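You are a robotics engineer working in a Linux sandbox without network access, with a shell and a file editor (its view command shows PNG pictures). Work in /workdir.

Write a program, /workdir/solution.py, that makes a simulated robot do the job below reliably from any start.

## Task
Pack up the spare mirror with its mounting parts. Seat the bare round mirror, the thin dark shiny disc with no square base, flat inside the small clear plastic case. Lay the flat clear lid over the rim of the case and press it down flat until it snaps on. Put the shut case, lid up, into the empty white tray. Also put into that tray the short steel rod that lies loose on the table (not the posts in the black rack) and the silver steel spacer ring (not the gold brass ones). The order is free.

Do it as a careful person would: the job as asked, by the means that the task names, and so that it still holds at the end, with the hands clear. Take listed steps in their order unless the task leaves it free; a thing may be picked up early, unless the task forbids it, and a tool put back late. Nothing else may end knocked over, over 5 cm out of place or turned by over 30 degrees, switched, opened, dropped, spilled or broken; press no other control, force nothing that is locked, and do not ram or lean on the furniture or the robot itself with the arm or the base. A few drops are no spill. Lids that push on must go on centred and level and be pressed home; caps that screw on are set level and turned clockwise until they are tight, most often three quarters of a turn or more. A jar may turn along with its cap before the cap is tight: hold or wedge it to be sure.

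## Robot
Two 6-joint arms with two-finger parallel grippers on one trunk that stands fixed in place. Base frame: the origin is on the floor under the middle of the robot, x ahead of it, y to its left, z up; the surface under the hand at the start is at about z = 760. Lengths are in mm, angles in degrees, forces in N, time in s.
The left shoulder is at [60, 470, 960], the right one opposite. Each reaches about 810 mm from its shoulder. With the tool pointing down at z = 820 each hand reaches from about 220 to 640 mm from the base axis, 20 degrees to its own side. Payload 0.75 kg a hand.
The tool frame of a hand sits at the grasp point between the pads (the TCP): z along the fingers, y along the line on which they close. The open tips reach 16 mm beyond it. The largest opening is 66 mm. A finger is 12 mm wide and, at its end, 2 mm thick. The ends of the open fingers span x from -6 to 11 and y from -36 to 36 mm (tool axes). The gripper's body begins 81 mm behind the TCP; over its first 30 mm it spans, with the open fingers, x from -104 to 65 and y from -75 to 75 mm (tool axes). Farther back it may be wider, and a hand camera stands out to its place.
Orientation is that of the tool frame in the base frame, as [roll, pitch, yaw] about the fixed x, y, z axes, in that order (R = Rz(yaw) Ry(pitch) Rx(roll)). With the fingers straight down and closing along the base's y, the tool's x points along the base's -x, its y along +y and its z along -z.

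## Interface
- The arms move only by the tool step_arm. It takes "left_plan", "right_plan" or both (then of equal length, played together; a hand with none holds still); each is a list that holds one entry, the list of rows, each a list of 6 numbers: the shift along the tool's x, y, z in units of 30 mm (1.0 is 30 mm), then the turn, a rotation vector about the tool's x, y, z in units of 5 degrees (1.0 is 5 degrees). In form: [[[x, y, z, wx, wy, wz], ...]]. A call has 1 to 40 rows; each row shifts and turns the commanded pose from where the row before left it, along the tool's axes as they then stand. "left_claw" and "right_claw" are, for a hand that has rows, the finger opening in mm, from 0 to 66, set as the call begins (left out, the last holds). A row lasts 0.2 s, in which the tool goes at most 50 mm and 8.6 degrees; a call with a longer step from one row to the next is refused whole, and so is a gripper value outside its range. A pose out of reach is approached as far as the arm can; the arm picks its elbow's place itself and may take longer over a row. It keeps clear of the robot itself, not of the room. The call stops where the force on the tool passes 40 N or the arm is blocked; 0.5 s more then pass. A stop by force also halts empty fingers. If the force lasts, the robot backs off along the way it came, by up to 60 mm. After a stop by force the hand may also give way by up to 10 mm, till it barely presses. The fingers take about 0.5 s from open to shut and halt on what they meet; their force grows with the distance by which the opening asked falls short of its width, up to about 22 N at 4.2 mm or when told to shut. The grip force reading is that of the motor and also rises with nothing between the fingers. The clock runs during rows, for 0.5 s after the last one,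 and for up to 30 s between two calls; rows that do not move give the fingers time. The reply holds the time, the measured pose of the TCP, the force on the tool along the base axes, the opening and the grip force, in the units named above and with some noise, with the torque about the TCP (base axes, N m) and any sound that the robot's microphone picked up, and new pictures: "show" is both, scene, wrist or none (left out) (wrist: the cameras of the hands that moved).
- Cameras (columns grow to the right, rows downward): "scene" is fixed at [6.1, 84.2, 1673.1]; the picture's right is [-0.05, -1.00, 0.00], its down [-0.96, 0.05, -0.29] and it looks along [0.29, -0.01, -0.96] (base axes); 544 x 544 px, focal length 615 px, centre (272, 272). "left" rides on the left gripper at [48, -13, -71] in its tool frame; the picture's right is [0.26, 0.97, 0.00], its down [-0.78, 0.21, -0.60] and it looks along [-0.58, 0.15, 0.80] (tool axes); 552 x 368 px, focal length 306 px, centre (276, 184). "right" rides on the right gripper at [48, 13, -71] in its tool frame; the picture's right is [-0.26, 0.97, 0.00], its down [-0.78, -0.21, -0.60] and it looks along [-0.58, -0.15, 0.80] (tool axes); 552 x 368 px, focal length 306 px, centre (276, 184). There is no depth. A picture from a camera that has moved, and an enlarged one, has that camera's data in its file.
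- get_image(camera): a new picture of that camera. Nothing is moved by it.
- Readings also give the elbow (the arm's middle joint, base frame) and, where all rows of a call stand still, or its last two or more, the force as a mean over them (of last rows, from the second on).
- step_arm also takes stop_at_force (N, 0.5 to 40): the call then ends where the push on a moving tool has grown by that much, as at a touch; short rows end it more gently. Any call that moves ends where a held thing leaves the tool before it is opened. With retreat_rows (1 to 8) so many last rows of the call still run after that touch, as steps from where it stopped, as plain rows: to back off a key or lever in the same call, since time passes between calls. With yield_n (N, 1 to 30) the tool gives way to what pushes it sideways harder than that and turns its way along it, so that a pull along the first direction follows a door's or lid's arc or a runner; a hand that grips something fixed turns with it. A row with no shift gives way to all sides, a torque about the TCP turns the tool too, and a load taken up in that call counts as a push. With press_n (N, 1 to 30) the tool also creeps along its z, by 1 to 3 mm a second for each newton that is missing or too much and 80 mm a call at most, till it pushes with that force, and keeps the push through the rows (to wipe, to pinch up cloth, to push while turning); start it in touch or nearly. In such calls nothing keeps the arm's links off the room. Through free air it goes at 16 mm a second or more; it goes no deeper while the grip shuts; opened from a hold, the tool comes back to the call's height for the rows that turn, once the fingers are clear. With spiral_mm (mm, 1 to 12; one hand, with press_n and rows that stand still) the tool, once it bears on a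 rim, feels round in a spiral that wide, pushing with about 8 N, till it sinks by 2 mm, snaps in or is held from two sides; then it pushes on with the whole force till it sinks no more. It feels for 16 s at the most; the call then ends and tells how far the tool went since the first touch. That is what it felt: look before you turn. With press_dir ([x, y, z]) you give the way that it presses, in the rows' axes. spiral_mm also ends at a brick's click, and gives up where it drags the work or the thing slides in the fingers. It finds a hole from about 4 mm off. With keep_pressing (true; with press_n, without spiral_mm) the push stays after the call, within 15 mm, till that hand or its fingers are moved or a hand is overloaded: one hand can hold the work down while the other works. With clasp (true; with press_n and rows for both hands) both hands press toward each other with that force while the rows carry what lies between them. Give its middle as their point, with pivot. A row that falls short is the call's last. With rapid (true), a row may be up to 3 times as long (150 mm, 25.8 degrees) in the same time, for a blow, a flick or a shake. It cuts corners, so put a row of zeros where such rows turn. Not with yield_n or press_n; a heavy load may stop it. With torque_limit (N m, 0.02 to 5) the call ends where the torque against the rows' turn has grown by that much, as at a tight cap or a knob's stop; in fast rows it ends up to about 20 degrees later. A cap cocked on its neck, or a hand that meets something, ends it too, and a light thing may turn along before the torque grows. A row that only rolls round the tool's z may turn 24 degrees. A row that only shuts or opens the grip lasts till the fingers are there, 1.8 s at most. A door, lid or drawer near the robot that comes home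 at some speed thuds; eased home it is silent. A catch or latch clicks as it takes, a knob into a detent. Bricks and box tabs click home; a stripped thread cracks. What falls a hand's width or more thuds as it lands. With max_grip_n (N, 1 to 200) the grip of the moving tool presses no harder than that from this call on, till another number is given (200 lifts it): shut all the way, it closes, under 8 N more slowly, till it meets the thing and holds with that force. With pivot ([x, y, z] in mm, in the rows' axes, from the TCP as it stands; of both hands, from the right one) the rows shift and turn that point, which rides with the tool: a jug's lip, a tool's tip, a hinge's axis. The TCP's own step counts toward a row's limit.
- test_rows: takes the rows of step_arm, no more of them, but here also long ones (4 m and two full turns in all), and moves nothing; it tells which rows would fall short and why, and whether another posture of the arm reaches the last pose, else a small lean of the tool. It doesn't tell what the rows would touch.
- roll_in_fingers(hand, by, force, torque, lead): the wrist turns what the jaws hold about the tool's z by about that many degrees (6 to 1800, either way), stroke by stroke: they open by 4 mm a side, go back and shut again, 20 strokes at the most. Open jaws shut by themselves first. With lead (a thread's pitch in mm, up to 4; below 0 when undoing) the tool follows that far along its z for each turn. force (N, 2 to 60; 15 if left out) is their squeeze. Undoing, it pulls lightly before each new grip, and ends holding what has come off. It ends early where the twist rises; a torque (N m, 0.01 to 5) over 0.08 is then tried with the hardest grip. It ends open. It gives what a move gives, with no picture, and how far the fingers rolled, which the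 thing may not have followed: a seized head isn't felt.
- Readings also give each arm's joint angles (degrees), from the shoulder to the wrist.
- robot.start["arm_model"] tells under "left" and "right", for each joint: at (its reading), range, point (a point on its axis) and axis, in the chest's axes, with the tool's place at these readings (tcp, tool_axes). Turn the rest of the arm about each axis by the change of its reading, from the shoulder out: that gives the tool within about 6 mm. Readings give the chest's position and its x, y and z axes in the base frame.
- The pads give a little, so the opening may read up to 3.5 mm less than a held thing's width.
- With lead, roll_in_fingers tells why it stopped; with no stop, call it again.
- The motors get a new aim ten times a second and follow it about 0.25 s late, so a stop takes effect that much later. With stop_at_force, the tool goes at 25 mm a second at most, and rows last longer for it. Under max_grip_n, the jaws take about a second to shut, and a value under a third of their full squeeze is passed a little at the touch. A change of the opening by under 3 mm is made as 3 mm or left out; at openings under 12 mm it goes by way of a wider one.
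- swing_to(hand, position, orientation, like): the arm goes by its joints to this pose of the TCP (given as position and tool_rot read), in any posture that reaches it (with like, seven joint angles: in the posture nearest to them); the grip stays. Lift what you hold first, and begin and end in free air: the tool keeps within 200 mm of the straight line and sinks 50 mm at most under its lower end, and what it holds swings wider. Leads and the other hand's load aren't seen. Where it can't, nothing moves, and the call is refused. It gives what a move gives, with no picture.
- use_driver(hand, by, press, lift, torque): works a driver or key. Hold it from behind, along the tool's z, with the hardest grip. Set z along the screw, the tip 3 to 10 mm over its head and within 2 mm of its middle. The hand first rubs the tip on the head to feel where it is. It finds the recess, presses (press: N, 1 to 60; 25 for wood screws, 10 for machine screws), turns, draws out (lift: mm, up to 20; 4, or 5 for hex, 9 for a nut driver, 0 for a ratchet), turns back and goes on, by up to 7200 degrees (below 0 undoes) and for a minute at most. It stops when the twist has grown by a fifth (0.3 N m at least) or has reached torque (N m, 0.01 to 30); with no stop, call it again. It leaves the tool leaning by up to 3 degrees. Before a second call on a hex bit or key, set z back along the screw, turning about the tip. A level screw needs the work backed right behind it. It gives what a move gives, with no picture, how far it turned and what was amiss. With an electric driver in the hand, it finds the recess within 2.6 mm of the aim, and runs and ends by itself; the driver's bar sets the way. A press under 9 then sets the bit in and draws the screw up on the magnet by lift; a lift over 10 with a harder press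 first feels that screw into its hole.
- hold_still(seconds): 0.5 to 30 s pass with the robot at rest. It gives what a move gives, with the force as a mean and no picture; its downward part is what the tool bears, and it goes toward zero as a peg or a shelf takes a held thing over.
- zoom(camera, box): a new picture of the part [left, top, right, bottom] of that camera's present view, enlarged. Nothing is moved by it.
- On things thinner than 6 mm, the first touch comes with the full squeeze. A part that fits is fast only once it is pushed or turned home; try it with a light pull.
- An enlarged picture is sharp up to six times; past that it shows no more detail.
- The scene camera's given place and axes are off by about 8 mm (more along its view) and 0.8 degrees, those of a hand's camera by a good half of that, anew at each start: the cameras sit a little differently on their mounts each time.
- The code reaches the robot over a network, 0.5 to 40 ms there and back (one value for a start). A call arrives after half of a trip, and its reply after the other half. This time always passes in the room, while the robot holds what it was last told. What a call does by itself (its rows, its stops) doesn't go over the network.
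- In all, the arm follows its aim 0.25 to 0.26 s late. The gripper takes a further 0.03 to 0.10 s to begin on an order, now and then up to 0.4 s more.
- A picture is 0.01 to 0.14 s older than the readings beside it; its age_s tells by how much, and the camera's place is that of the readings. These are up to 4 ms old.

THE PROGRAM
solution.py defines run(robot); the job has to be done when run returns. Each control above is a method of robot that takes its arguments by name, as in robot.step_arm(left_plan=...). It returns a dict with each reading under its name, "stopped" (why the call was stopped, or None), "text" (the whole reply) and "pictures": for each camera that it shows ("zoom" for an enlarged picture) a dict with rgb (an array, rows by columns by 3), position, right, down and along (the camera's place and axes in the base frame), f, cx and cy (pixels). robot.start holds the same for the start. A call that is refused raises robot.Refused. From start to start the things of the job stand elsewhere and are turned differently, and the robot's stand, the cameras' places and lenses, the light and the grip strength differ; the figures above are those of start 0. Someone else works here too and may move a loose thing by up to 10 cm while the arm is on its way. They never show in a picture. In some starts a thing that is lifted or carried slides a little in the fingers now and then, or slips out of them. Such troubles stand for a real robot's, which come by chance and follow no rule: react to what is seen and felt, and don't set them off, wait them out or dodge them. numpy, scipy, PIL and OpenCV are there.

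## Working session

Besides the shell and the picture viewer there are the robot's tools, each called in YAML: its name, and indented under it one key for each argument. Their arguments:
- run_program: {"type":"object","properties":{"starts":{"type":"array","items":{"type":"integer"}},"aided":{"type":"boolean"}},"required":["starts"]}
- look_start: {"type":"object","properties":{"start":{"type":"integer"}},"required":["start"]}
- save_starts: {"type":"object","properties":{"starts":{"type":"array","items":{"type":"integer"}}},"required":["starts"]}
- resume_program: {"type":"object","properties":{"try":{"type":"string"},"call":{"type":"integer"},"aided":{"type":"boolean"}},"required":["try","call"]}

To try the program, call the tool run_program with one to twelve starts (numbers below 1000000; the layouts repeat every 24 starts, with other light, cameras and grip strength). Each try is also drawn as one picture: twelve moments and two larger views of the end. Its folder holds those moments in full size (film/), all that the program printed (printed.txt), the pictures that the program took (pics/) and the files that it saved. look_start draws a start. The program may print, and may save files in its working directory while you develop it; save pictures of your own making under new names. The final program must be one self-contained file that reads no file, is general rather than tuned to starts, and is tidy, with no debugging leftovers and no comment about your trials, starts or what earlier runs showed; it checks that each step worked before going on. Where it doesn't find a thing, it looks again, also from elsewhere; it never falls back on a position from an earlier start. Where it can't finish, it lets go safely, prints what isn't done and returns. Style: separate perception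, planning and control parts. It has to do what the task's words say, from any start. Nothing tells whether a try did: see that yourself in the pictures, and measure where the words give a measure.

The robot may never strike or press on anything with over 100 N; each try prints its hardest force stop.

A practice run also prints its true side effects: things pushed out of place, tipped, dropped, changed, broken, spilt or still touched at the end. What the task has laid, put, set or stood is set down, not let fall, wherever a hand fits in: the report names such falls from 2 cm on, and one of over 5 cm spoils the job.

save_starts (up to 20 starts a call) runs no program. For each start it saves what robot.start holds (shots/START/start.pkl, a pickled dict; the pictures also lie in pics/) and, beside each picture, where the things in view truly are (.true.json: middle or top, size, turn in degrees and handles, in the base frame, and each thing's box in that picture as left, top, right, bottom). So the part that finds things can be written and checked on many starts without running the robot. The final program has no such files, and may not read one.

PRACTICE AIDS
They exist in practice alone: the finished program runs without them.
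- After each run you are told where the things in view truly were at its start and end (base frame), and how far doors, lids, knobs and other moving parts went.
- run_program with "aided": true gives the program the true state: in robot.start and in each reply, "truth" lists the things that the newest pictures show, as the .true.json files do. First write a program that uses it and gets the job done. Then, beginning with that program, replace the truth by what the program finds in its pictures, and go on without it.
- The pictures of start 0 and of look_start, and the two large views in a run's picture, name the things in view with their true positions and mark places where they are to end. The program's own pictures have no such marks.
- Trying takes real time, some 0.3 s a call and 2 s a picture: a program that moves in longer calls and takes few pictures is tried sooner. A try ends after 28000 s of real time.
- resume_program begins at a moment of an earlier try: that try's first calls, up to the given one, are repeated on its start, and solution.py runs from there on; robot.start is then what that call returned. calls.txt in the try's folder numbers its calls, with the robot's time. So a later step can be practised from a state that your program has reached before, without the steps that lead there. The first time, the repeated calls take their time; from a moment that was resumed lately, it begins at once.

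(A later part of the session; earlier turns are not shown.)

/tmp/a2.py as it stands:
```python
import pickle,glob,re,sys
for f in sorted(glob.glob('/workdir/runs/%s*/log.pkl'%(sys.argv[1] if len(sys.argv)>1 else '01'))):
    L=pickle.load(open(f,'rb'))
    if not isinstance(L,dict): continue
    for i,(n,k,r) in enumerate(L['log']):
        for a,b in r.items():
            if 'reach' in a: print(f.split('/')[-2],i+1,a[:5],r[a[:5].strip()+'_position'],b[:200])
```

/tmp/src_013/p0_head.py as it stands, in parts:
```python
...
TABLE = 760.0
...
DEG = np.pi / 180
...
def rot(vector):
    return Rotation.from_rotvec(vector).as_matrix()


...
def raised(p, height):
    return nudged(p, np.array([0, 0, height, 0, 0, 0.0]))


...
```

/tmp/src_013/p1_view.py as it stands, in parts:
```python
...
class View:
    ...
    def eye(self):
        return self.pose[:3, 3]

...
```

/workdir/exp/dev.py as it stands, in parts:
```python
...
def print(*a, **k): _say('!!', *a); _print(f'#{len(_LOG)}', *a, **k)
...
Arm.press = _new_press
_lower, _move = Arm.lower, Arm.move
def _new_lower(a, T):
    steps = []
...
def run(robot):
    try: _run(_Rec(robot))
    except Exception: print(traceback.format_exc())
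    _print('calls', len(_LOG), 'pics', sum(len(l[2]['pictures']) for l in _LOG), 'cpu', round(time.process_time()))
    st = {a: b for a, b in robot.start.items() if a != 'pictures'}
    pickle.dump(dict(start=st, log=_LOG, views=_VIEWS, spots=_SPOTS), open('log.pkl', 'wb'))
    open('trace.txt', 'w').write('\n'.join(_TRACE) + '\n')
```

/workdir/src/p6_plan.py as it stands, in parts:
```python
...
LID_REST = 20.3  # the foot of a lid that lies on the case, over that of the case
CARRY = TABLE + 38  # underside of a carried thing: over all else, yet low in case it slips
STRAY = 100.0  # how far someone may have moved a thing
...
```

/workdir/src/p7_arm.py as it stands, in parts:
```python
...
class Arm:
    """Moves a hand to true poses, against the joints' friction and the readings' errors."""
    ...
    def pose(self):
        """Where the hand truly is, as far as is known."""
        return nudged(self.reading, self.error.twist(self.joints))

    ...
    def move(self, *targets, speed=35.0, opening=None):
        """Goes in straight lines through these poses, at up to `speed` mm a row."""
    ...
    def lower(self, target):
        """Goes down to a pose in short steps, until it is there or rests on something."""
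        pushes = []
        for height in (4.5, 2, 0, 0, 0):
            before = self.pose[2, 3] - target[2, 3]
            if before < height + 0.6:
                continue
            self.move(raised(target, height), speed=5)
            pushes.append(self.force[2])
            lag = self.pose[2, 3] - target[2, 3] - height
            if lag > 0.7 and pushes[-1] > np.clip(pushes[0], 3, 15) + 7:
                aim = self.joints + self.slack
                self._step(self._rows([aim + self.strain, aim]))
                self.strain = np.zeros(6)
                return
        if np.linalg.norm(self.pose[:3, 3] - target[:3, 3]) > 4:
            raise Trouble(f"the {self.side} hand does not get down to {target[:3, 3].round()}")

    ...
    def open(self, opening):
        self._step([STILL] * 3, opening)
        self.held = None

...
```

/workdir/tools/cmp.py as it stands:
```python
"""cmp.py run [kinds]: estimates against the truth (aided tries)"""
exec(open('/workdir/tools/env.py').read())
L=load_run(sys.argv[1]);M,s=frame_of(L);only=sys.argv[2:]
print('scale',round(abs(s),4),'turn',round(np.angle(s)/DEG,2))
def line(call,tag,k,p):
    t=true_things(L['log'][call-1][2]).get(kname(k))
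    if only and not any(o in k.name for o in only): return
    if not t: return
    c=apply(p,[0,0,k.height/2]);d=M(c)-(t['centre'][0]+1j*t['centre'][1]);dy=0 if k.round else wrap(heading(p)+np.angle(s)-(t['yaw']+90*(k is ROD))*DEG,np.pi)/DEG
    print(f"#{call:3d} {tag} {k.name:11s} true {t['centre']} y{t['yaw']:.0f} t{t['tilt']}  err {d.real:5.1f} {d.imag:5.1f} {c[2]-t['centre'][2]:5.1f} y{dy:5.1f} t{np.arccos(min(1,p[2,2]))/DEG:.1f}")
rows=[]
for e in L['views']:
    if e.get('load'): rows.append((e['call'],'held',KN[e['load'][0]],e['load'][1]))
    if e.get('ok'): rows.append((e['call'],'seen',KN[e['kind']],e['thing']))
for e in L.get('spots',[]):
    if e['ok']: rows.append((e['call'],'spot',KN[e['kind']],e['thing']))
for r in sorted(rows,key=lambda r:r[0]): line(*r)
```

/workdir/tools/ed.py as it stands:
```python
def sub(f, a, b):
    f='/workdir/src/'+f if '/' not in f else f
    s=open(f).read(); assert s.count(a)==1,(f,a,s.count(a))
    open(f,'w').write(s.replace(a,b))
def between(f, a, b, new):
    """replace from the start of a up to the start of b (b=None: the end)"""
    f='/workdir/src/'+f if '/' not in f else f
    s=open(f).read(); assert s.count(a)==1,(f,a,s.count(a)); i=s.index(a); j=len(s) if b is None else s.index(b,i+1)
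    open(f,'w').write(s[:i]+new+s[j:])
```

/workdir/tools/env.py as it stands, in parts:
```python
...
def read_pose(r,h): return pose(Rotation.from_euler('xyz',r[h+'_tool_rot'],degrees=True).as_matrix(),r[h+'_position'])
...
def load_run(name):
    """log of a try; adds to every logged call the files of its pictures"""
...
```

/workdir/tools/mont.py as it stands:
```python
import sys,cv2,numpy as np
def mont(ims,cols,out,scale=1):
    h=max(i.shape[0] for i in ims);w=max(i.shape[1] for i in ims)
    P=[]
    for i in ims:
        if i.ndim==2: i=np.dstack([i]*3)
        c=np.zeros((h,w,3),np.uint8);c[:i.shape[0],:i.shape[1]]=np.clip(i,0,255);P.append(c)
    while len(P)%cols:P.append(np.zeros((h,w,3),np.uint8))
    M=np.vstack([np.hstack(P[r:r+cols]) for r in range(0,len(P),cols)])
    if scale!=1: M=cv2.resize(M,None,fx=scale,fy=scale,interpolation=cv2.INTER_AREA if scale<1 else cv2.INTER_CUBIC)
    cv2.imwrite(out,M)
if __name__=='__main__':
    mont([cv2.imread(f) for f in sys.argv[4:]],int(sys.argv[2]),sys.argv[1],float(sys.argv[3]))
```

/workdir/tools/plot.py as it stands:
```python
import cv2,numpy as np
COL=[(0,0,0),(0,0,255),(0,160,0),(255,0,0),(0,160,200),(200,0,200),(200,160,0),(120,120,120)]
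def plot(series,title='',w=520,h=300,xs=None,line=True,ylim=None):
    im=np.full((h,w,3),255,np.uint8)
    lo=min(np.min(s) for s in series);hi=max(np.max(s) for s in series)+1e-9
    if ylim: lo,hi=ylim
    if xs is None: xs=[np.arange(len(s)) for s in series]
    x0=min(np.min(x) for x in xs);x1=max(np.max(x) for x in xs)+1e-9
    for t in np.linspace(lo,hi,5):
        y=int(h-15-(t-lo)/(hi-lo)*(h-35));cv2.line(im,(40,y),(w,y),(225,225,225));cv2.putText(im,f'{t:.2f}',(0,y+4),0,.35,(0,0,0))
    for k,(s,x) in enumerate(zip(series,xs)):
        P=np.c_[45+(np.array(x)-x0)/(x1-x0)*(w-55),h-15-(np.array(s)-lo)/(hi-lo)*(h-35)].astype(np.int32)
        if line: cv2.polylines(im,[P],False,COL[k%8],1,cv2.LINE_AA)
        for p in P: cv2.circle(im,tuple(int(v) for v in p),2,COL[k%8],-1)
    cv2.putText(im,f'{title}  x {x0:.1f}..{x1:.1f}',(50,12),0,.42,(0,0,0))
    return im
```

run_program:
  starts: [9,13,14,15,16,17,18,19]
  aided: true

```text
start 9: the program ran to its end; ended at 351 s after 210 calls; force stops 0; side effects: none; picture: runs/019_start9/film.png
truly, at the start (base frame, mm): round mirror middle [227.0, -60.0, 763.0], turned -151.0 degrees; edge case top [394.0, 38.0, 764.0], turned 70.0 degrees; clear optics case middle [394.0, 38.0, 771.0], turned 70.0 degrees; drying tray top [287.0, 187.0, 761.0], turned -39.0 degrees; steel post middle [447.0, -69.0, 766.0], turned 138.0 degrees; drying tray middle [287.0, 187.0, 769.0], turned -39.0 degrees; steel spacer middle [232.0, 11.0, 765.0], turned -46.0 degrees; lid middle [520.0, 210.0, 810.0], turned -90.0 degrees; crystal jar middle [520.0, 210.0, 786.0], turned -90.0 degrees; thumbscrew middle [508.0, 133.0, 775.0], turned -90.0 degrees; lid middle [535.0, 385.0, 943.0], turned -90.0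 degrees; lab beaker middle [535.0, 290.0, 807.0], turned -90.0 degrees; thumbscrew middle [508.0, 87.0, 775.0], turned -90.0 degrees; screw tray middle [520.0, 100.0, 771.0], turned -90.0 degrees; thumbscrew middle [532.0, 110.0, 775.0], turned -90.0 degrees; thumbscrew middle [532.0, 64.0, 775.0], turned -90.0 degrees
truly, at the end (base frame, mm): round mirror middle [269.0, 205.0, 771.0], turned -99.0 degrees; edge case top [262.0, 202.0, 768.0], turned -39.0 degrees; clear optics case middle [262.0, 202.0, 775.0], turned -39.0 degrees; drying tray top [287.0, 187.0, 761.0], turned -39.0 degrees; steel post middle [333.0, 178.0, 770.0], turned 51.0 degrees; drying tray middle [287.0, 187.0, 769.0], turned -39.0 degrees; steel spacer middle [308.0, 147.0, 769.0], turned -84.0 degrees; waveplate lever middle [564.0, -429.0, 854.0], turned to -0.0 degrees (shut 0.0, open 46.0); cured mirror middle [483.0, -400.0, 768.0], turned -98.0 degrees; hex key middle [485.0, -540.0, 762.0], turned -90.0 degrees; filter wheel middle [584.0, -618.0, 845.0], turned to 0.0 degrees (shut 0.0, open 270.0); optics case lid middle [262.0, 202.0, 787.0], turned 143.0 degrees; lab beaker middle [535.0, 290.0, 807.0], turned -90.0 degrees; lid middle [520.0, 210.0, 810.0], turned -90.0 degrees; crystal jar middle [520.0, 210.0, 786.0], turned -90.0 degrees
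truly, parts that move: upper mirror knob turns from 0 (shut) to 120 (open) degrees: 0 at the start, 0 to 0 on the way, 0 at the end; lower mirror knob turns from 0 (shut) to 120 (open) degrees: 0 at the start, 0 to 0 on the way, 0 at the end; waveplate lever turns from 0 (shut) to 46 (open) degrees: -0 at the start, -0 to -0 on the way, -0 at the end; filter wheel turns from 0 (shut) to 270 (open) degrees: 0 at the start, 0 to 0 on the way, 0 at the end
#43 the mirror is not where it was
#210 the job is done
calls 210 pics 61 cpu 16

start 13: the program ran to its end; ended at 274 s after 167 calls; force stops 0; side effects: none; picture: runs/019_start13/film.png
truly, at the start (base frame, mm): round mirror middle [323.0, 98.0, 763.0], turned 17.0 degrees; edge case top [393.0, 24.0, 764.0], turned 106.0 degrees; clear optics case middle [393.0, 24.0, 771.0], turned 106.0 degrees; drying tray top [309.0, 324.0, 761.0], turned 70.0 degrees; steel post middle [369.0, 180.0, 766.0], turned -7.0 degrees; drying tray middle [309.0, 324.0, 769.0], turned 70.0 degrees; steel spacer middle [242.0, 137.0, 765.0], turned 173.0 degrees; optics case lid middle [350.0, -90.0, 763.0], turned -90.0 degrees; lid middle [535.0, 435.0, 943.0], turned -90.0 degrees; long optical post middle [510.0, 30.0, 803.0], turned -90.0 degrees; short optical post middle [510.0, -10.0, 791.0], turned -90.0 degrees; post rack middle [510.0, -30.0, 773.0], turned -90.0 degrees; deionised water bottle middle [535.0, 435.0, 854.0], turned -90.0 degrees; thumbscrew middle [508.0, 137.0, 775.0], turned -90.0 degrees; lid middle [520.0, 260.0, 810.0], turned -90.0 degrees; lab beaker middle [535.0, 340.0, 807.0], turned -90.0 degrees
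truly, at the end (base frame, mm): round mirror middle [316.0, 350.0, 771.0], turned -93.0 degrees; edge case top [317.0, 351.0, 768.0], turned 160.0 degrees; clear optics case middle [317.0, 351.0, 775.0], turned 160.0 degrees; drying tray top [309.0, 324.0, 761.0], turned 70.0 degrees; steel post middle [273.0, 302.0, 770.0], turned -20.0 degrees; drying tray middle [309.0, 324.0, 769.0], turned 70.0 degrees; steel spacer middle [310.0, 280.0, 769.0], turned -149.0 degrees; optics case lid middle [317.0, 351.0, 787.0], turned 161.0 degrees; deionised water bottle middle [535.0, 435.0, 854.0], turned -90.0 degrees; hex key middle [485.0, -490.0, 762.0], turned -90.0 degrees; waveplate lever middle [564.0, -378.0, 854.0], turned to -0.0 degrees (shut 0.0, open 46.0); cured mirror middle [483.0, -350.0, 768.0], turned -98.0 degrees; filter wheel middle [584.0, -568.0, 845.0], turned to 0.0 degrees (shut 0.0, open 270.0); beam shutter middle [560.0, -642.0, 865.0], slid to 0.0 (shut 0.0, open 25.0); lab beaker middle [535.0, 340.0, 807.0], turned -90.0 degrees; lid middle [520.0, 260.0, 810.0], turned -90.0 degrees
truly, parts that move: upper mirror knob turns from 0 (shut) to 120 (open) degrees: 0 at the start, 0 to 0 on the way, 0 at the end; waveplate lever turns from 0 (shut) to 46 (open) degrees: -0 at the start, -0 to -0 on the way, -0 at the end; lower mirror knob turns from 0 (shut) to 120 (open) degrees: 0 at the start, 0 to 0 on the way, 0 at the end; filter wheel turns from 0 (shut) to 270 (open) degrees: 0 at the start, 0 to 0 on the way, 0 at the end; beam shutter slides from 0 (shut) to 25 (open) mm: 0 at the start, 0 to 0 on the way, 0 at the end
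#167 the job is done
calls 167 pics 56 cpu 14

start 14: the program ran to its end; ended at 311 s after 190 calls; force stops 0; side effects: none; picture: runs/019_start14/film.png
truly, at the start (base frame, mm): round mirror middle [242.0, -153.0, 763.0], turned -47.0 degrees; edge case top [246.0, -77.0, 764.0], turned 89.0 degrees; clear optics case middle [246.0, -77.0, 771.0], turned 89.0 degrees; drying tray top [312.0, 203.0, 761.0], turned 32.0 degrees; steel post middle [383.0, -31.0, 766.0], turned 138.0 degrees; drying tray middle [312.0, 203.0, 769.0], turned 32.0 degrees; steel spacer middle [311.0, 85.0, 765.0], turned 113.0 degrees; optics case lid middle [350.0, -140.0, 763.0], turned -90.0 degrees; upper mirror knob middle [517.0, -232.0, 862.0], turned to 0.0 degrees (shut 0.0, open 120.0); long optical post middle [510.0, -20.0, 803.0], turned -90.0 degrees; short optical post middle [510.0, -60.0, 791.0], turned -90.0 degrees; lower mirror knob middle [541.0, -208.0, 828.0], turned to 0.0 degrees (shut 0.0, open 120.0); post rack middle [510.0, -80.0, 773.0], turned -90.0 degrees; thumbscrew middle [508.0, 87.0, 775.0], turned -90.0 degrees; thumbscrew middle [532.0, 64.0, 775.0], turned -90.0 degrees; screw tray middle [520.0, 100.0, 771.0], turned -90.0 degrees
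truly, at the end (base frame, mm): round mirror middle [288.0, 188.0, 771.0], turned -14.0 degrees; edge case top [287.0, 188.0, 768.0], turned -58.0 degrees; clear optics case middle [287.0, 188.0, 775.0], turned -58.0 degrees; drying tray top [312.0, 203.0, 761.0], turned 32.0 degrees; steel post middle [325.0, 239.0, 770.0], turned 123.0 degrees; drying tray middle [312.0, 203.0, 769.0], turned 32.0 degrees; steel spacer middle [348.0, 204.0, 769.0], turned 116.0 degrees; deionised water bottle middle [535.0, 385.0, 854.0], turned -90.0 degrees; waveplate lever middle [564.0, -429.0, 854.0], turned to -0.0 degrees (shut 0.0, open 46.0); cured mirror middle [483.0, -400.0, 768.0], turned -98.0 degrees; hex key middle [485.0, -540.0, 762.0], turned -90.0 degrees; upper mirror knob middle [517.0, -232.0, 862.0], turned to 0.0 degrees (shut 0.0, open 120.0); filter wheel middle [584.0, -618.0, 845.0], turned to 0.0 degrees (shut 0.0, open 270.0); lab beaker middle [535.0, 290.0, 807.0], turned -90.0 degrees; beam shutter middle [560.0, -692.0, 865.0], slid to 0.0 (shut 0.0, open 25.0); optics case lid middle [287.0, 188.0, 787.0], turned 122.0 degrees
truly, parts that move: upper mirror knob turns from 0 (shut) to 120 (open) degrees: 0 at the start, 0 to 0 on the way, 0 at the end; lower mirror knob turns from 0 (shut) to 120 (open) degrees: 0 at the start, 0 to 0 on the way, 0 at the end; waveplate lever turns from 0 (shut) to 46 (open) degrees: -0 at the start, -0 to -0 on the way, -0 at the end; filter wheel turns from 0 (shut) to 270 (open) degrees: 0 at the start, 0 to 0 on the way, 0 at the end; beam shutter slides from 0 (shut) to 25 (open) mm: 0 at the start, 0 to 0 on the way, 0 at the end
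#190 the job is done
calls 190 pics 56 cpu 15

start 15: the program ran to its end; ended at 272 s after 161 calls; force stops 0; side effects: none; picture: runs/019_start15/film.png
truly, at the start (base frame, mm): round mirror middle [332.0, -69.0, 763.0], turned 45.0 degrees; edge case top [272.0, -145.0, 764.0], turned -58.0 degrees; clear optics case middle [272.0, -145.0, 771.0], turned -58.0 degrees; drying tray top [312.0, 228.0, 761.0], turned -120.0 degrees; steel post middle [442.0, 21.0, 766.0], turned -132.0 degrees; drying tray middle [312.0, 228.0, 769.0], turned -120.0 degrees; steel spacer middle [319.0, 11.0, 765.0], turned -80.0 degrees; optics case lid middle [350.0, -190.0, 763.0], turned -90.0 degrees; lid middle [520.0, 160.0, 810.0], turned -90.0 degrees; upper mirror knob middle [517.0, -282.0, 862.0], turned to 0.0 degrees (shut 0.0, open 120.0); lid middle [535.0, 335.0, 943.0], turned -90.0 degrees; long optical post middle [510.0, -70.0, 803.0], turned -90.0 degrees; crystal jar middle [520.0, 160.0, 786.0], turned -90.0 degrees; short optical post middle [510.0, -110.0, 791.0], turned -90.0 degrees; thumbscrew middle [508.0, 83.0, 775.0], turned -90.0 degrees; lab beaker middle [535.0, 240.0, 807.0], turned -90.0 degrees
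truly, at the end (base frame, mm): round mirror middle [300.0, 203.0, 771.0], turned 107.0 degrees; edge case top [299.0, 202.0, 768.0], turned 151.0 degrees; clear optics case middle [299.0, 202.0, 775.0], turned 151.0 degrees; drying tray top [312.0, 228.0, 761.0], turned -120.0 degrees; steel post middle [345.0, 248.0, 770.0], turned -29.0 degrees; drying tray middle [312.0, 228.0, 769.0], turned -120.0 degrees; steel spacer middle [316.0, 272.0, 769.0], turned -94.0 degrees; cured mirror middle [483.0, -450.0, 768.0], turned -98.0 degrees; waveplate lever middle [563.0, -479.0, 854.0], turned to -0.0 degrees (shut 0.0, open 46.0); deionised water bottle middle [535.0, 335.0, 854.0], turned -90.0 degrees; hex key middle [485.0, -590.0, 762.0], turned -90.0 degrees; optics case lid middle [299.0, 202.0, 787.0], turned -30.0 degrees; filter wheel middle [584.0, -668.0, 845.0], turned to 0.0 degrees (shut 0.0, open 270.0); lab beaker middle [535.0, 240.0, 807.0], turned -90.0 degrees; lint-free cloth middle [602.0, 678.0, 763.0], its own corners [[492.0, 792.0, 763.0], [486.0, 575.0, 764.0], [706.0, 568.0, 763.0], [711.0, 786.0, 764.0]], 100% lying open
truly, parts that move: upper mirror knob turns from 0 (shut) to 120 (open) degrees: 0 at the start, 0 to 0 on the way, 0 at the end; lower mirror knob turns from 0 (shut) to 120 (open) degrees: 0 at the start, 0 to 0 on the way, 0 at the end; waveplate lever turns from 0 (shut) to 46 (open) degrees: -0 at the start, -0 to -0 on the way, -0 at the end; filter wheel turns from 0 (shut) to 270 (open) degrees: 0 at the start, 0 to 0 on the way, 0 at the end
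#161 the job is done
calls 161 pics 54 cpu 14

start 16: the program ran to its end; ended at 257 s after 161 calls; force stops 0; side effects: none; picture: runs/019_start16/film.png
truly, at the start (base frame, mm): round mirror middle [284.0, -119.0, 763.0], turned -135.0 degrees; edge case top [385.0, 4.0, 764.0], turned -28.0 degrees; clear optics case middle [385.0, 4.0, 771.0], turned -28.0 degrees; drying tray top [346.0, 167.0, 761.0], turned -7.0 degrees; steel post middle [304.0, 48.0, 766.0], turned 167.0 degrees; drying tray middle [346.0, 167.0, 769.0], turned -7.0 degrees; steel spacer middle [225.0, 179.0, 765.0], turned 40.0 degrees; lid middle [535.0, 385.0, 943.0], turned -90.0 degrees; lid middle [520.0, 210.0, 810.0], turned -90.0 degrees; crystal jar middle [520.0, 210.0, 786.0], turned -90.0 degrees; lab beaker middle [535.0, 290.0, 807.0], turned -90.0 degrees; thumbscrew middle [508.0, 133.0, 775.0], turned -90.0 degrees; deionised water bottle middle [535.0, 385.0, 854.0], turned -90.0 degrees; thumbscrew middle [508.0, 87.0, 775.0], turned -90.0 degrees; optics case lid middle [350.0, -140.0, 763.0], turned -90.0 degrees; screw tray middle [520.0, 100.0, 771.0], turned -90.0 degrees
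truly, at the end (base frame, mm): round mirror middle [373.0, 167.0, 771.0], turned 38.0 degrees; edge case top [374.0, 167.0, 768.0], turned 83.0 degrees; clear optics case middle [374.0, 167.0, 775.0], turned 83.0 degrees; drying tray top [346.0, 167.0, 761.0], turned -7.0 degrees; steel post middle [309.0, 152.0, 770.0], turned 83.0 degrees; drying tray middle [346.0, 167.0, 769.0], turned -7.0 degrees; steel spacer middle [308.0, 188.0, 769.0], turned 36.0 degrees; deionised water bottle middle [535.0, 385.0, 854.0], turned -90.0 degrees; waveplate lever middle [564.0, -429.0, 854.0], turned to -0.0 degrees (shut 0.0, open 46.0); cured mirror middle [483.0, -400.0, 768.0], turned -98.0 degrees; hex key middle [485.0, -540.0, 762.0], turned -90.0 degrees; lab beaker middle [535.0, 290.0, 807.0], turned -90.0 degrees; filter wheel middle [584.0, -618.0, 845.0], turned to 0.0 degrees (shut 0.0, open 270.0); beam shutter middle [560.0, -692.0, 865.0], slid to 0.0 (shut 0.0, open 25.0); lower mirror knob middle [541.0, -208.0, 828.0], turned to 0.0 degrees (shut 0.0, open 120.0); optics case lid middle [374.0, 167.0, 787.0], turned -98.0 degrees
truly, parts that move: upper mirror knob turns from 0 (shut) to 120 (open) degrees: 0 at the start, 0 to 0 on the way, 0 at the end; lower mirror knob turns from 0 (shut) to 120 (open) degrees: 0 at the start, 0 to 0 on the way, 0 at the end; filter wheel turns from 0 (shut) to 270 (open) degrees: 0 at the start, 0 to 0 on the way, 0 at the end; waveplate lever turns from 0 (shut) to 46 (open) degrees: -0 at the start, -0 to -0 on the way, -0 at the end; beam shutter slides from 0 (shut) to 25 (open) mm: 0 at the start, 0 to 0 on the way, 0 at the end
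#161 the job is done
calls 161 pics 52 cpu 13

start 17: the program ran to its end; ended at 329 s after 208 calls; force stops 0; side effects: none; picture: runs/019_start17/film.png
truly, at the start (base frame, mm): round mirror middle [285.0, 18.0, 763.0], turned -115.0 degrees; edge case top [350.0, 88.0, 764.0], turned -6.0 degrees; clear optics case middle [350.0, 88.0, 771.0], turned -6.0 degrees; drying tray top [295.0, 279.0, 761.0], turned 166.0 degrees; steel post middle [431.0, 67.0, 766.0], turned 119.0 degrees; drying tray middle [295.0, 279.0, 769.0], turned 166.0 degrees; steel spacer middle [227.0, 65.0, 765.0], turned -92.0 degrees; optics case lid middle [350.0, -90.0, 763.0], turned -90.0 degrees; long optical post middle [510.0, 30.0, 803.0], turned -90.0 degrees; short optical post middle [510.0, -10.0, 791.0], turned -90.0 degrees; lid middle [535.0, 435.0, 943.0], turned -90.0 degrees; post rack middle [510.0, -30.0, 773.0], turned -90.0 degrees; upper mirror knob middle [517.0, -182.0, 862.0], turned to 0.0 degrees (shut 0.0, open 120.0); lower mirror knob middle [541.0, -158.0, 828.0], turned to 0.0 degrees (shut 0.0, open 120.0); thumbscrew middle [508.0, 137.0, 775.0], turned -90.0 degrees; thumbscrew middle [532.0, 114.0, 775.0], turned -90.0 degrees
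truly, at the end (base frame, mm): round mirror middle [323.0, 275.0, 771.0], turned -25.0 degrees; edge case top [324.0, 273.0, 768.0], turned 76.0 degrees; clear optics case middle [324.0, 273.0, 775.0], turned 76.0 degrees; drying tray top [295.0, 279.0, 761.0], turned 166.0 degrees; steel post middle [265.0, 311.0, 770.0], turned 77.0 degrees; drying tray middle [295.0, 279.0, 769.0], turned 166.0 degrees; steel spacer middle [268.0, 270.0, 769.0], turned -109.0 degrees; deionised water bottle middle [535.0, 435.0, 854.0], turned -90.0 degrees; hex key middle [485.0, -490.0, 762.0], turned -90.0 degrees; waveplate lever middle [564.0, -379.0, 854.0], turned to -0.0 degrees (shut 0.0, open 46.0); optics case lid middle [324.0, 273.0, 787.0], turned -106.0 degrees; cured mirror middle [483.0, -350.0, 768.0], turned -98.0 degrees; filter wheel middle [584.0, -568.0, 845.0], turned to 0.0 degrees (shut 0.0, open 270.0); beam shutter middle [560.0, -642.0, 865.0], slid to 0.0 (shut 0.0, open 25.0); lab beaker middle [535.0, 340.0, 807.0], turned -90.0 degrees; lid middle [520.0, 260.0, 810.0], turned -90.0 degrees
truly, parts that move: upper mirror knob turns from 0 (shut) to 120 (open) degrees: 0 at the start, 0 to 0 on the way, 0 at the end; lower mirror knob turns from 0 (shut) to 120 (open) degrees: 0 at the start, 0 to 0 on the way, 0 at the end; waveplate lever turns from 0 (shut) to 46 (open) degrees: -0 at the start, -0 to -0 on the way, -0 at the end; filter wheel turns from 0 (shut) to 270 (open) degrees: 0 at the start, 0 to 0 on the way, 0 at the end; beam shutter slides from 0 (shut) to 25 (open) mm: 0 at the start, 0 to 0 on the way, 0 at the end
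#24 the case is not where it was
#124 the left hand does not get down to [275. -31. 767.]
#208 the job is done
calls 208 pics 73 cpu 19

start 18: the program ran to its end; ended at 270 s after 167 calls; force stops 0; side effects: none; picture: runs/019_start18/film.png
truly, at the start (base frame, mm): round mirror middle [242.0, 12.0, 763.0], turned 46.0 degrees; edge case top [363.0, 0.0, 764.0], turned -19.0 degrees; clear optics case middle [363.0, 0.0, 771.0], turned -19.0 degrees; drying tray top [365.0, 279.0, 761.0], turned 98.0 degrees; steel post middle [448.0, 123.0, 766.0], turned -152.0 degrees; drying tray middle [365.0, 279.0, 769.0], turned 98.0 degrees; steel spacer middle [368.0, 169.0, 765.0], turned 85.0 degrees; lid middle [535.0, 385.0, 943.0], turned -90.0 degrees; optics case lid middle [350.0, -140.0, 763.0], turned -90.0 degrees; long optical post middle [510.0, -20.0, 803.0], turned -90.0 degrees; deionised water bottle middle [535.0, 385.0, 854.0], turned -90.0 degrees; short optical post middle [510.0, -60.0, 791.0], turned -90.0 degrees; post rack middle [510.0, -80.0, 773.0], turned -90.0 degrees; lab beaker middle [535.0, 290.0, 807.0], turned -90.0 degrees; thumbscrew middle [508.0, 87.0, 775.0], turned -90.0 degrees; thumbscrew middle [532.0, 64.0, 775.0], turned -90.0 degrees
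truly, at the end (base frame, mm): round mirror middle [356.0, 309.0, 771.0], turned 94.0 degrees; edge case top [357.0, 307.0, 768.0], turned 7.0 degrees; clear optics case middle [357.0, 307.0, 775.0], turned 7.0 degrees; drying tray top [365.0, 279.0, 761.0], turned 98.0 degrees; steel post middle [352.0, 247.0, 770.0], turned -172.0 degrees; drying tray middle [365.0, 279.0, 769.0], turned 98.0 degrees; steel spacer middle [387.0, 243.0, 769.0], turned 80.0 degrees; optics case lid middle [357.0, 307.0, 787.0], turned -172.0 degrees; deionised water bottle middle [535.0, 385.0, 854.0], turned -90.0 degrees; waveplate lever middle [564.0, -429.0, 854.0], turned to -0.0 degrees (shut 0.0, open 46.0); cured mirror middle [483.0, -400.0, 768.0], turned -98.0 degrees; hex key middle [485.0, -540.0, 762.0], turned -90.0 degrees; upper mirror knob middle [517.0, -232.0, 862.0], turned to 0.0 degrees (shut 0.0, open 120.0); filter wheel middle [584.0, -618.0, 845.0], turned to 0.0 degrees (shut 0.0, open 270.0); lab beaker middle [535.0, 290.0, 807.0], turned -90.0 degrees; lower mirror knob middle [541.0, -208.0, 828.0], turned to 0.0 degrees (shut 0.0, open 120.0)
truly, parts that move: lower mirror knob turns from 0 (shut) to 120 (open) degrees: 0 at the start, 0 to 0 on the way, 0 at the end; waveplate lever turns from 0 (shut) to 46 (open) degrees: -0 at the start, -0 to -0 on the way, -0 at the end; upper mirror knob turns from 0 (shut) to 120 (open) degrees: 0 at the start, 0 to 0 on the way, 0 at the end; filter wheel turns from 0 (shut) to 270 (open) degrees: 0 at the start, 0 to 0 on the way, 0 at the end
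#18 the mirror is not where it was
#167 the job is done
calls 167 pics 63 cpu 15

start 19: the program ran to its end; ended at 311 s after 196 calls; force stops 0; side effects: none; picture: runs/019_start19/film.png
truly, at the start (base frame, mm): round mirror middle [245.0, -4.0, 763.0], turned 109.0 degrees; edge case top [425.0, -8.0, 764.0], turned 178.0 degrees; clear optics case middle [425.0, -8.0, 771.0], turned 178.0 degrees; drying tray top [368.0, 225.0, 761.0], turned 175.0 degrees; steel post middle [411.0, 60.0, 766.0], turned 108.0 degrees; drying tray middle [368.0, 225.0, 769.0], turned 175.0 degrees; steel spacer middle [314.0, 10.0, 765.0], turned 46.0 degrees; lid middle [535.0, 385.0, 943.0], turned -90.0 degrees; lid middle [520.0, 210.0, 810.0], turned -90.0 degrees; deionised water bottle middle [535.0, 385.0, 854.0], turned -90.0 degrees; lab beaker middle [535.0, 290.0, 807.0], turned -90.0 degrees; crystal jar middle [520.0, 210.0, 786.0], turned -90.0 degrees; optics case lid middle [350.0, -140.0, 763.0], turned -90.0 degrees; thumbscrew middle [508.0, 133.0, 775.0], turned -90.0 degrees; long optical post middle [510.0, -20.0, 803.0], turned -90.0 degrees; thumbscrew middle [532.0, 110.0, 775.0], turned -90.0 degrees
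truly, at the end (base frame, mm): round mirror middle [400.0, 222.0, 771.0], turned -98.0 degrees; edge case top [401.0, 222.0, 768.0], turned -96.0 degrees; clear optics case middle [401.0, 222.0, 775.0], turned -96.0 degrees; drying tray top [368.0, 225.0, 761.0], turned 175.0 degrees; steel post middle [346.0, 255.0, 770.0], turned 84.0 degrees; drying tray middle [368.0, 225.0, 769.0], turned 175.0 degrees; steel spacer middle [341.0, 211.0, 769.0], turned 105.0 degrees; waveplate lever middle [564.0, -429.0, 854.0], turned to -0.0 degrees (shut 0.0, open 46.0); cured mirror middle [483.0, -400.0, 768.0], turned -98.0 degrees; deionised water bottle middle [535.0, 385.0, 854.0], turned -90.0 degrees; hex key middle [485.0, -540.0, 762.0], turned -90.0 degrees; upper mirror knob middle [517.0, -232.0, 862.0], turned to 0.0 degrees (shut 0.0, open 120.0); filter wheel middle [584.0, -618.0, 845.0], turned to 0.0 degrees (shut 0.0, open 270.0); optics case lid middle [401.0, 222.0, 787.0], turned -95.0 degrees; lab beaker middle [535.0, 290.0, 807.0], turned -90.0 degrees; lower mirror knob middle [541.0, -208.0, 828.0], turned to 0.0 degrees (shut 0.0, open 120.0)
truly, parts that move: upper mirror knob turns from 0 (shut) to 120 (open) degrees: 0 at the start, 0 to 0 on the way, 0 at the end; lower mirror knob turns from 0 (shut) to 120 (open) degrees: 0 at the start, 0 to 0 on the way, 0 at the end; waveplate lever turns from 0 (shut) to 46 (open) degrees: -0 at the start, -0 to -0 on the way, -0 at the end; filter wheel turns from 0 (shut) to 270 (open) degrees: 0 at the start, 0 to 0 on the way, 0 at the end
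#22 the left arm was stopped: stopped in row 10 (left hand): the held thing left the tool; the commanded pose is now the measured one
#196 the job is done
calls 196 pics 65 cpu 18
```

```bash
cd /workdir && grep -n "" runs/019_start17/trace.txt | awk -F'[#: ]' '$3>=108 && $3<=150' | cut -c1-200; echo; sed -n 7,32p runs/019_start19/trace.txt | cut -c1-250; python3 /tmp/a2.py 019; python3 tools/cmp.py 019_start19 case | head -12
```

```text
58:#108    {}  F [1.9, 2.7, 22.7] p [272.1, -32.4, 805.3]
59:#109    {}  F [0.7, 0.8, 24.3] p [272.1, -32.4, 805.2]
60:#110    {'heard': 'snap'}  F [-3.4, -6.8, 24.8] p [272.3, -32.9, 804.0]
61:#111    {}  F [-2.6, -5.4, -2.7] p [272.0, -34.2, 804.6]
62:#114   r sees case: (275.3,-30.9,760.1 y179.8 t0.0) moved 0.9 s0.89 v1.00 hand (259.6,-31.0,811.9 y-0.7 t0.3) 
63:#114 PLAN case -> tray left cost 1.6
64:#118   l sees case: (274.7,-30.9,760.0 y179.9 t0.0) moved 0.7 s0.90 v1.00 hand (262.2,-26.8,792.8 y-0.7 t1.8) 
65:#120   l sees case: (274.6,-30.8,760.0 y-179.8 t0.0) moved 0.1 s0.94 v0.97 hand (275.2,-32.4,784.6 y0.1 t0.3) 
66:#124 !! the left hand does not get down to [275. -31. 767.]
67:#133   spot tray: (300.5,282.1,760.0 y165.4 t0.0) s0.98
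68:#133   spot case: (278.5,-31.1,760.0 y-179.7 t0.0) s0.86
69:#133   spot rod: (435.7,69.8,760.0 y28.8 t0.0) s0.98
70:#133   spot spacer ring: (231.7,67.8,760.0 y0.0 t0.0) s0.96
71:#133 PLAN case -> tray left cost 4.3
72:#135   l sees case: (274.6,-30.9,760.0 y-180.0 t0.0) moved 3.9 s0.92 v1.00 hand (268.3,-25.7,793.0 y-0.2 t1.9) 
73:#137   l sees case: (274.5,-30.9,759.9 y-179.8 t0.0) moved 0.0 s0.93 v0.96 hand (275.6,-29.9,784.7 y0.6 t0.4) 
74:#139   lowered 4>3.7/6N 2>-0.7/-6N off [-1.4  0.7 -0.7  0.1  0.2 -0.2]
75:#140   grip w49.2
76:#142   held case (0.9,0.0,-5.9 y-180.0 t0.2) w49.2 
77:#144   held case (0.9,-0.0,-5.9 y-180.0 t0.2) w49.2 
78:#144   l sees tray: (300.5,282.1,760.0 y165.4 t0.0) kept 0.0 s0.98 v1.00 hand (323.8,258.8,807.3 y74.8 t1.4) 
79:#147   held case (0.9,-0.0,-5.9 y-180.0 t0.2) w49.2 
80:#147   is_gone tray False

#9 PLAN spacer ring -> tray left cost 0.0
#13   l sees spacer ring: (316.7,10.0,760.0 y0.0 t0.0) moved 0.3 s1.00 v1.00 hand (314.5,9.7,804.2 y0.2 t0.6) 
#15   l sees spacer ring: (316.8,10.0,759.9 y0.0 t0.0) moved 0.0 s0.94 v1.00 hand (317.0,10.1,774.4 y-0.2 t0.2) 
#18   lowered 4>4.4/5N 2>1.7/5N 0>-1.5/3N off [-0.4  0.6 -1.5 -0.1 -0.1  0.2]
#19   grip w23.8
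#21   held spacer ring (1.5,0.0,-0.9 y0.0 t0.2) w23.8 
#22    {'stopped': 'stopped in row 10 (left hand): the held thing left the tool; the commanded pose is now the measured one', 'stopped in row 10 (left hand)': 'the held thing left the tool; the commanded pose is now the measured one'}  F [2.4, -2.2, 
#22 !! the left arm was stopped: stopped in row 10 (left hand): the held thing left the tool; the commanded pose is now the measured one
#34   spot tray: (371.9,224.6,760.1 y174.3 t0.0) s1.00
#34   spot case: (427.7,-9.0,760.0 y177.5 t0.0) s1.00
#34   spot lid: (351.7,-140.2,760.0 y89.7 t0.0) s1.00
#34   spot rod: (414.0,59.4,760.0 y17.3 t0.0) s0.98
#34   spot spacer ring: (329.2,99.1,760.0 y0.0 t0.0) s1.00
#34   spot mirror: (247.5,-3.6,760.0 y0.0 t0.0) s1.00
#34 PLAN spacer ring -> tray left cost 0.0
#36   l sees spacer ring: (329.2,99.3,760.0 y0.0 t0.0) moved 0.2 s0.97 v1.00 hand (331.8,104.2,798.0 y0.2 t1.3) 
#38   l sees spacer ring: (329.2,99.4,759.9 y0.0 t0.0) moved 0.1 s0.97 v1.00 hand (328.6,98.4,773.6 y-0.3 t0.2) 
#41   lowered 4>4.0/6N 2>1.9/6N 0>-1.1/5N off [ 0.1  0.7 -1.1  0.1 -0.1  0. ]
#42   grip w24.1
#44   held spacer ring (0.2,0.0,-2.0 y0.0 t0.2) w24.1 
#46   held spacer ring (0.2,-0.0,-2.0 y0.0 t0.2) w24.1 
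#46   l sees tray: (371.9,224.6,760.1 y174.3 t0.0) kept 0.0 s1.00 v1.00 hand (347.1,206.8,801.6 y39.6 t0.3) 
#49   held spacer ring (0.2,0.0,-2.0 y0.0 t0.2) w24.1 UNLOCATED
#49   is_gone tray False
#54   lowered 4>3.5/6N 2>2.2/4N 0>0.8/5N 0>-0.6/5N off [-1.3  1.  -0.6  0.1  0.3 -0.1]
#57   l sees spacer ring: (344.8,211.1,763.8 y39.2 t0.0) moved 0.2 s0.93 v1.00 hand (344.8,208.8,808.3 y38.8 t0.1) 
scale 0.9985 turn 0.39
#  9 spot case        true [425.0, -8.0, 771.0] y178 t0  err  -0.0  -0.2   0.0 y -0.1 t0.0
# 34 spot case        true [425.0, -8.0, 771.0] y178 t0  err  -0.0  -0.3   0.0 y -0.1 t0.0
# 95 seen case        true [425.0, -8.0, 771.0] y178 t0  err   0.0   0.0   0.0 y  0.0 t0.0
# 98 seen case        true [425.0, -8.0, 771.0] y178 t0  err   0.0   0.0   0.0 y  0.0 t0.0
#107 seen case        true [425.0, -8.0, 771.0] y178 t0  err  -0.0  -0.1  -0.0 y -0.0 t0.0
#109 seen case        true [425.0, -8.0, 771.0] y178 t0  err  -0.2  -0.0  -0.1 y -0.1 t0.0
#116 held case        true [276.0, 1.0, 812.0] y180 t1  err  -0.1  -0.5  -0.2 y  0.2 t0.8
#125 seen case        true [273.0, 0.0, 771.0] y-180 t0  err   0.2   0.1   0.0 y  0.5 t0.0
#137 seen case        true [273.0, 0.0, 771.0] y-180 t0  err   0.1   0.5   0.0 y  1.0 t0.0
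#140 seen case        true [273.0, 0.0, 771.0] y-180 t0  err   0.1   0.5   0.0 y  1.0 t0.0
#161 seen case        true [273.0, -1.0, 771.0] y-180 t0  err  -0.2   0.1   0.0 y  0.5 t0.0
```

View /workdir/runs/019_start19/film.png

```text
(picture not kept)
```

```bash
cd /workdir && cat > /tmp/a1.py <<'E'
exec(open('/workdir/tools/env.py').read())
L=load_run(sys.argv[1])
for i in range(int(sys.argv[2])-1,int(sys.argv[3])):
    n,k,r=L['log'][i]
    if n=='step_arm':
        h='left' if 'left_plan' in k else 'right'
        rows=np.array(k[h+'_plan'][0]);T=np.eye(4)
        for w in rows: T=T@pose(rot(w[3:]*5*DEG),w[:3]*30)
        R=read_pose(L['log'][i-1][2],h)[:3,:3] if h+'_position' in L['log'][i-1][2] else np.eye(3)
        print(i+1,h[0],len(rows),'cmd',(R@T[:3,3]).round(1),r[h+'_position'],r[h+'_joint angles'],'F',r[h+'_force'],r[h+'_width'],{a:b[:60] for a,b in r.items() if a not in ('t','text','pictures','truth') and not a.startswith(('left','right','chest')) and isinstance(b,str)} or '')
E
python3 /tmp/a1.py 019_start17 115 140
```

```text
115 r 7 cmd [ 2.7  0.6 92.2] [255.4, -33.5, 916.8] [65.0, 26.8, 0.0, 79.6, 2.2, 73.0, 63.6] F [0.1, -0.1, -8.8] 65.8 
116 r 25 cmd [  45.1 -425.4   92.7] [300.0, -458.9, 1012.5] [-0.5, -21.3, 0.0, 120.8, 3.9, 81.3, -3.4] F [-10.6, 2.1, -6.5] 65.8 
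117 l 34 cmd [ -42.  -518.8 -197.6] [260.0, -27.3, 814.6] [66.0, 46.7, 0.0, 64.6, 6.0, 69.7, 68.8] F [1.7, -2.8, 5.0] 66.0 
118 l 1 cmd [0. 0. 0.] [260.2, -27.3, 813.0] [66.0, 46.9, 0.0, 64.6, 6.0, 69.5, 68.8] F [1.6, -4.4, 4.4] 66.0 
119 l 4 cmd [16.  -6.1 -5.2] [273.4, -31.5, 805.0] [64.6, 48.9, 0.0, 62.3, 7.0, 69.0, 67.7] F [-11.2, 20.1, 2.6] 66.0 
120 l 1 cmd [0. 0. 0.] [274.1, -32.6, 805.3] [64.4, 49.1, 0.0, 62.0, 7.4, 69.1, 67.4] F [-6.7, 12.6, 2.4] 66.0 
121 l 7 cmd [ -1.9   5.  -17.7] [274.1, -29.9, 791.4] [64.3, 49.6, 0.0, 63.8, 7.4, 66.6, 67.5] F [2.8, -4.6, 4.5] 66.0 
122 l 2 cmd [-1.1 -1.3 -2.1] [273.9, -29.8, 790.1] [64.3, 49.7, 0.0, 63.9, 7.4, 66.3, 67.5] F [0.8, -4.3, 5.6] 66.0 
123 l 3 cmd [ 1.1 -3.7 -0. ] [274.6, -31.9, 788.3] [64.5, 49.9, 0.0, 63.9, 7.1, 65.5, 67.6] F [-0.8, 3.7, 3.9] 66.0 
124 l 2 cmd [ 0.3  2.5 -0.6] [272.2, -28.8, 784.2] [64.5, 50.4, 0.0, 63.7, 7.4, 66.4, 67.5] F [-10.6, 20.8, 3.2] 66.0 
125 l 10 cmd [ -1.4   0.2 158.5] [270.5, -26.2, 918.6] [64.4, 41.3, 0.0, 54.4, 7.2, 85.2, 67.9] F [-0.2, -0.1, -8.4] 66.0 
126 l 28 cmd [ 33.5 514.2  93. ] [299.9, 489.1, 1011.4] [-12.0, -20.9, 0.0, 121.0, 9.1, 81.6, -9.5] F [-7.1, -3.3, -2.8] 66.0 
134 l 34 cmd [  73.5 -475.7  276.8] [266.4, -26.7, 814.6] [65.4, 47.1, 0.0, 63.7, 5.9, 70.1, 68.5] F [0.8, -4.7, 5.7] 66.0 
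135 l 1 cmd [0. 0. 0.] [266.2, -26.1, 813.2] [65.4, 47.2, 0.0, 64.0, 5.9, 69.9, 68.6] F [2.3, -4.8, 4.3] 66.0 
136 l 4 cmd [10.2 -6.9 -5.8] [274.3, -29.9, 805.3] [64.3, 48.7, 0.0, 62.7, 7.3, 68.9, 67.9] F [-10.7, 20.0, 2.8] 66.0 
137 l 1 cmd [0. 0. 0.] [274.4, -30.1, 805.4] [64.3, 48.7, 0.0, 62.7, 7.3, 68.8, 67.9] F [-9.7, 18.6, 2.7] 66.0 
138 l 7 cmd [ -4.4   1.9 -17.6] [273.3, -32.6, 791.4] [64.6, 50.1, 0.0, 62.8, 7.3, 67.2, 67.6] F [1.7, -2.0, 5.7] 66.0 
139 l 3 cmd [ 5.1 -3.1 19.6] [272.4, -30.4, 787.0] [64.5, 50.0, 0.0, 63.9, 7.4, 66.1, 67.4] F [11.6, -24.9, -6.3] 66.0 
140 l 6 cmd [0. 0. 0.] [272.9, -29.5, 786.6] [64.4, 49.8, 0.0, 64.5, 7.5, 65.5, 67.3] F [8.9, -19.3, 0.2] 49.2 
```

```bash
cd /workdir && cat > /tmp/e3.py <<'E'
exec(open('/workdir/tools/ed.py').read())
between('p7_arm.py','        pushes = []\n','            pushes.append(','''        pushes = []
        for level in (4.5, 4.5, 2, 2, 0, 0, 0, 0):
            off = self.pose[:3, 3] - target[:3, 3]
            if off[2] < level + 0.6 and np.linalg.norm(off[:2]) < (1.3 if level else 2):
                continue
            height = np.clip(off[2], 0, level)
            self.move(raised(target, height), speed=5)
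''')
sub('p7_arm.py','''np.linalg.norm(self.pose[:3, 3] - target[:3, 3]) > 4:''','''np.linalg.norm(self.pose[:3, 3] - target[:3, 3]) > 5:''')
sub('p6_plan.py','CARRY = TABLE + 38','CARRY = TABLE + 40')
sub('/workdir/exp/dev.py','''_lower, _move = Arm.lower, Arm.move
''','''_MOVES, _move0 = [], Arm.move
def _move(a, *t, **k):
    p0 = a.pose
    _move0(a, *t, **k)
    _MOVES.append(dict(call=len(_LOG), side=a.side, start=p0, target=t[-1], end=a.pose, held=a.held and a.held.kind.name))
Arm.move, _lower = _move, Arm.lower
''')
sub('/workdir/exp/dev.py','spots=_SPOTS)','spots=_SPOTS, moves=_MOVES)')
E
python3 /tmp/e3.py; tools/build.sh exp/dev.py
```

```text
1924 solution.py
```

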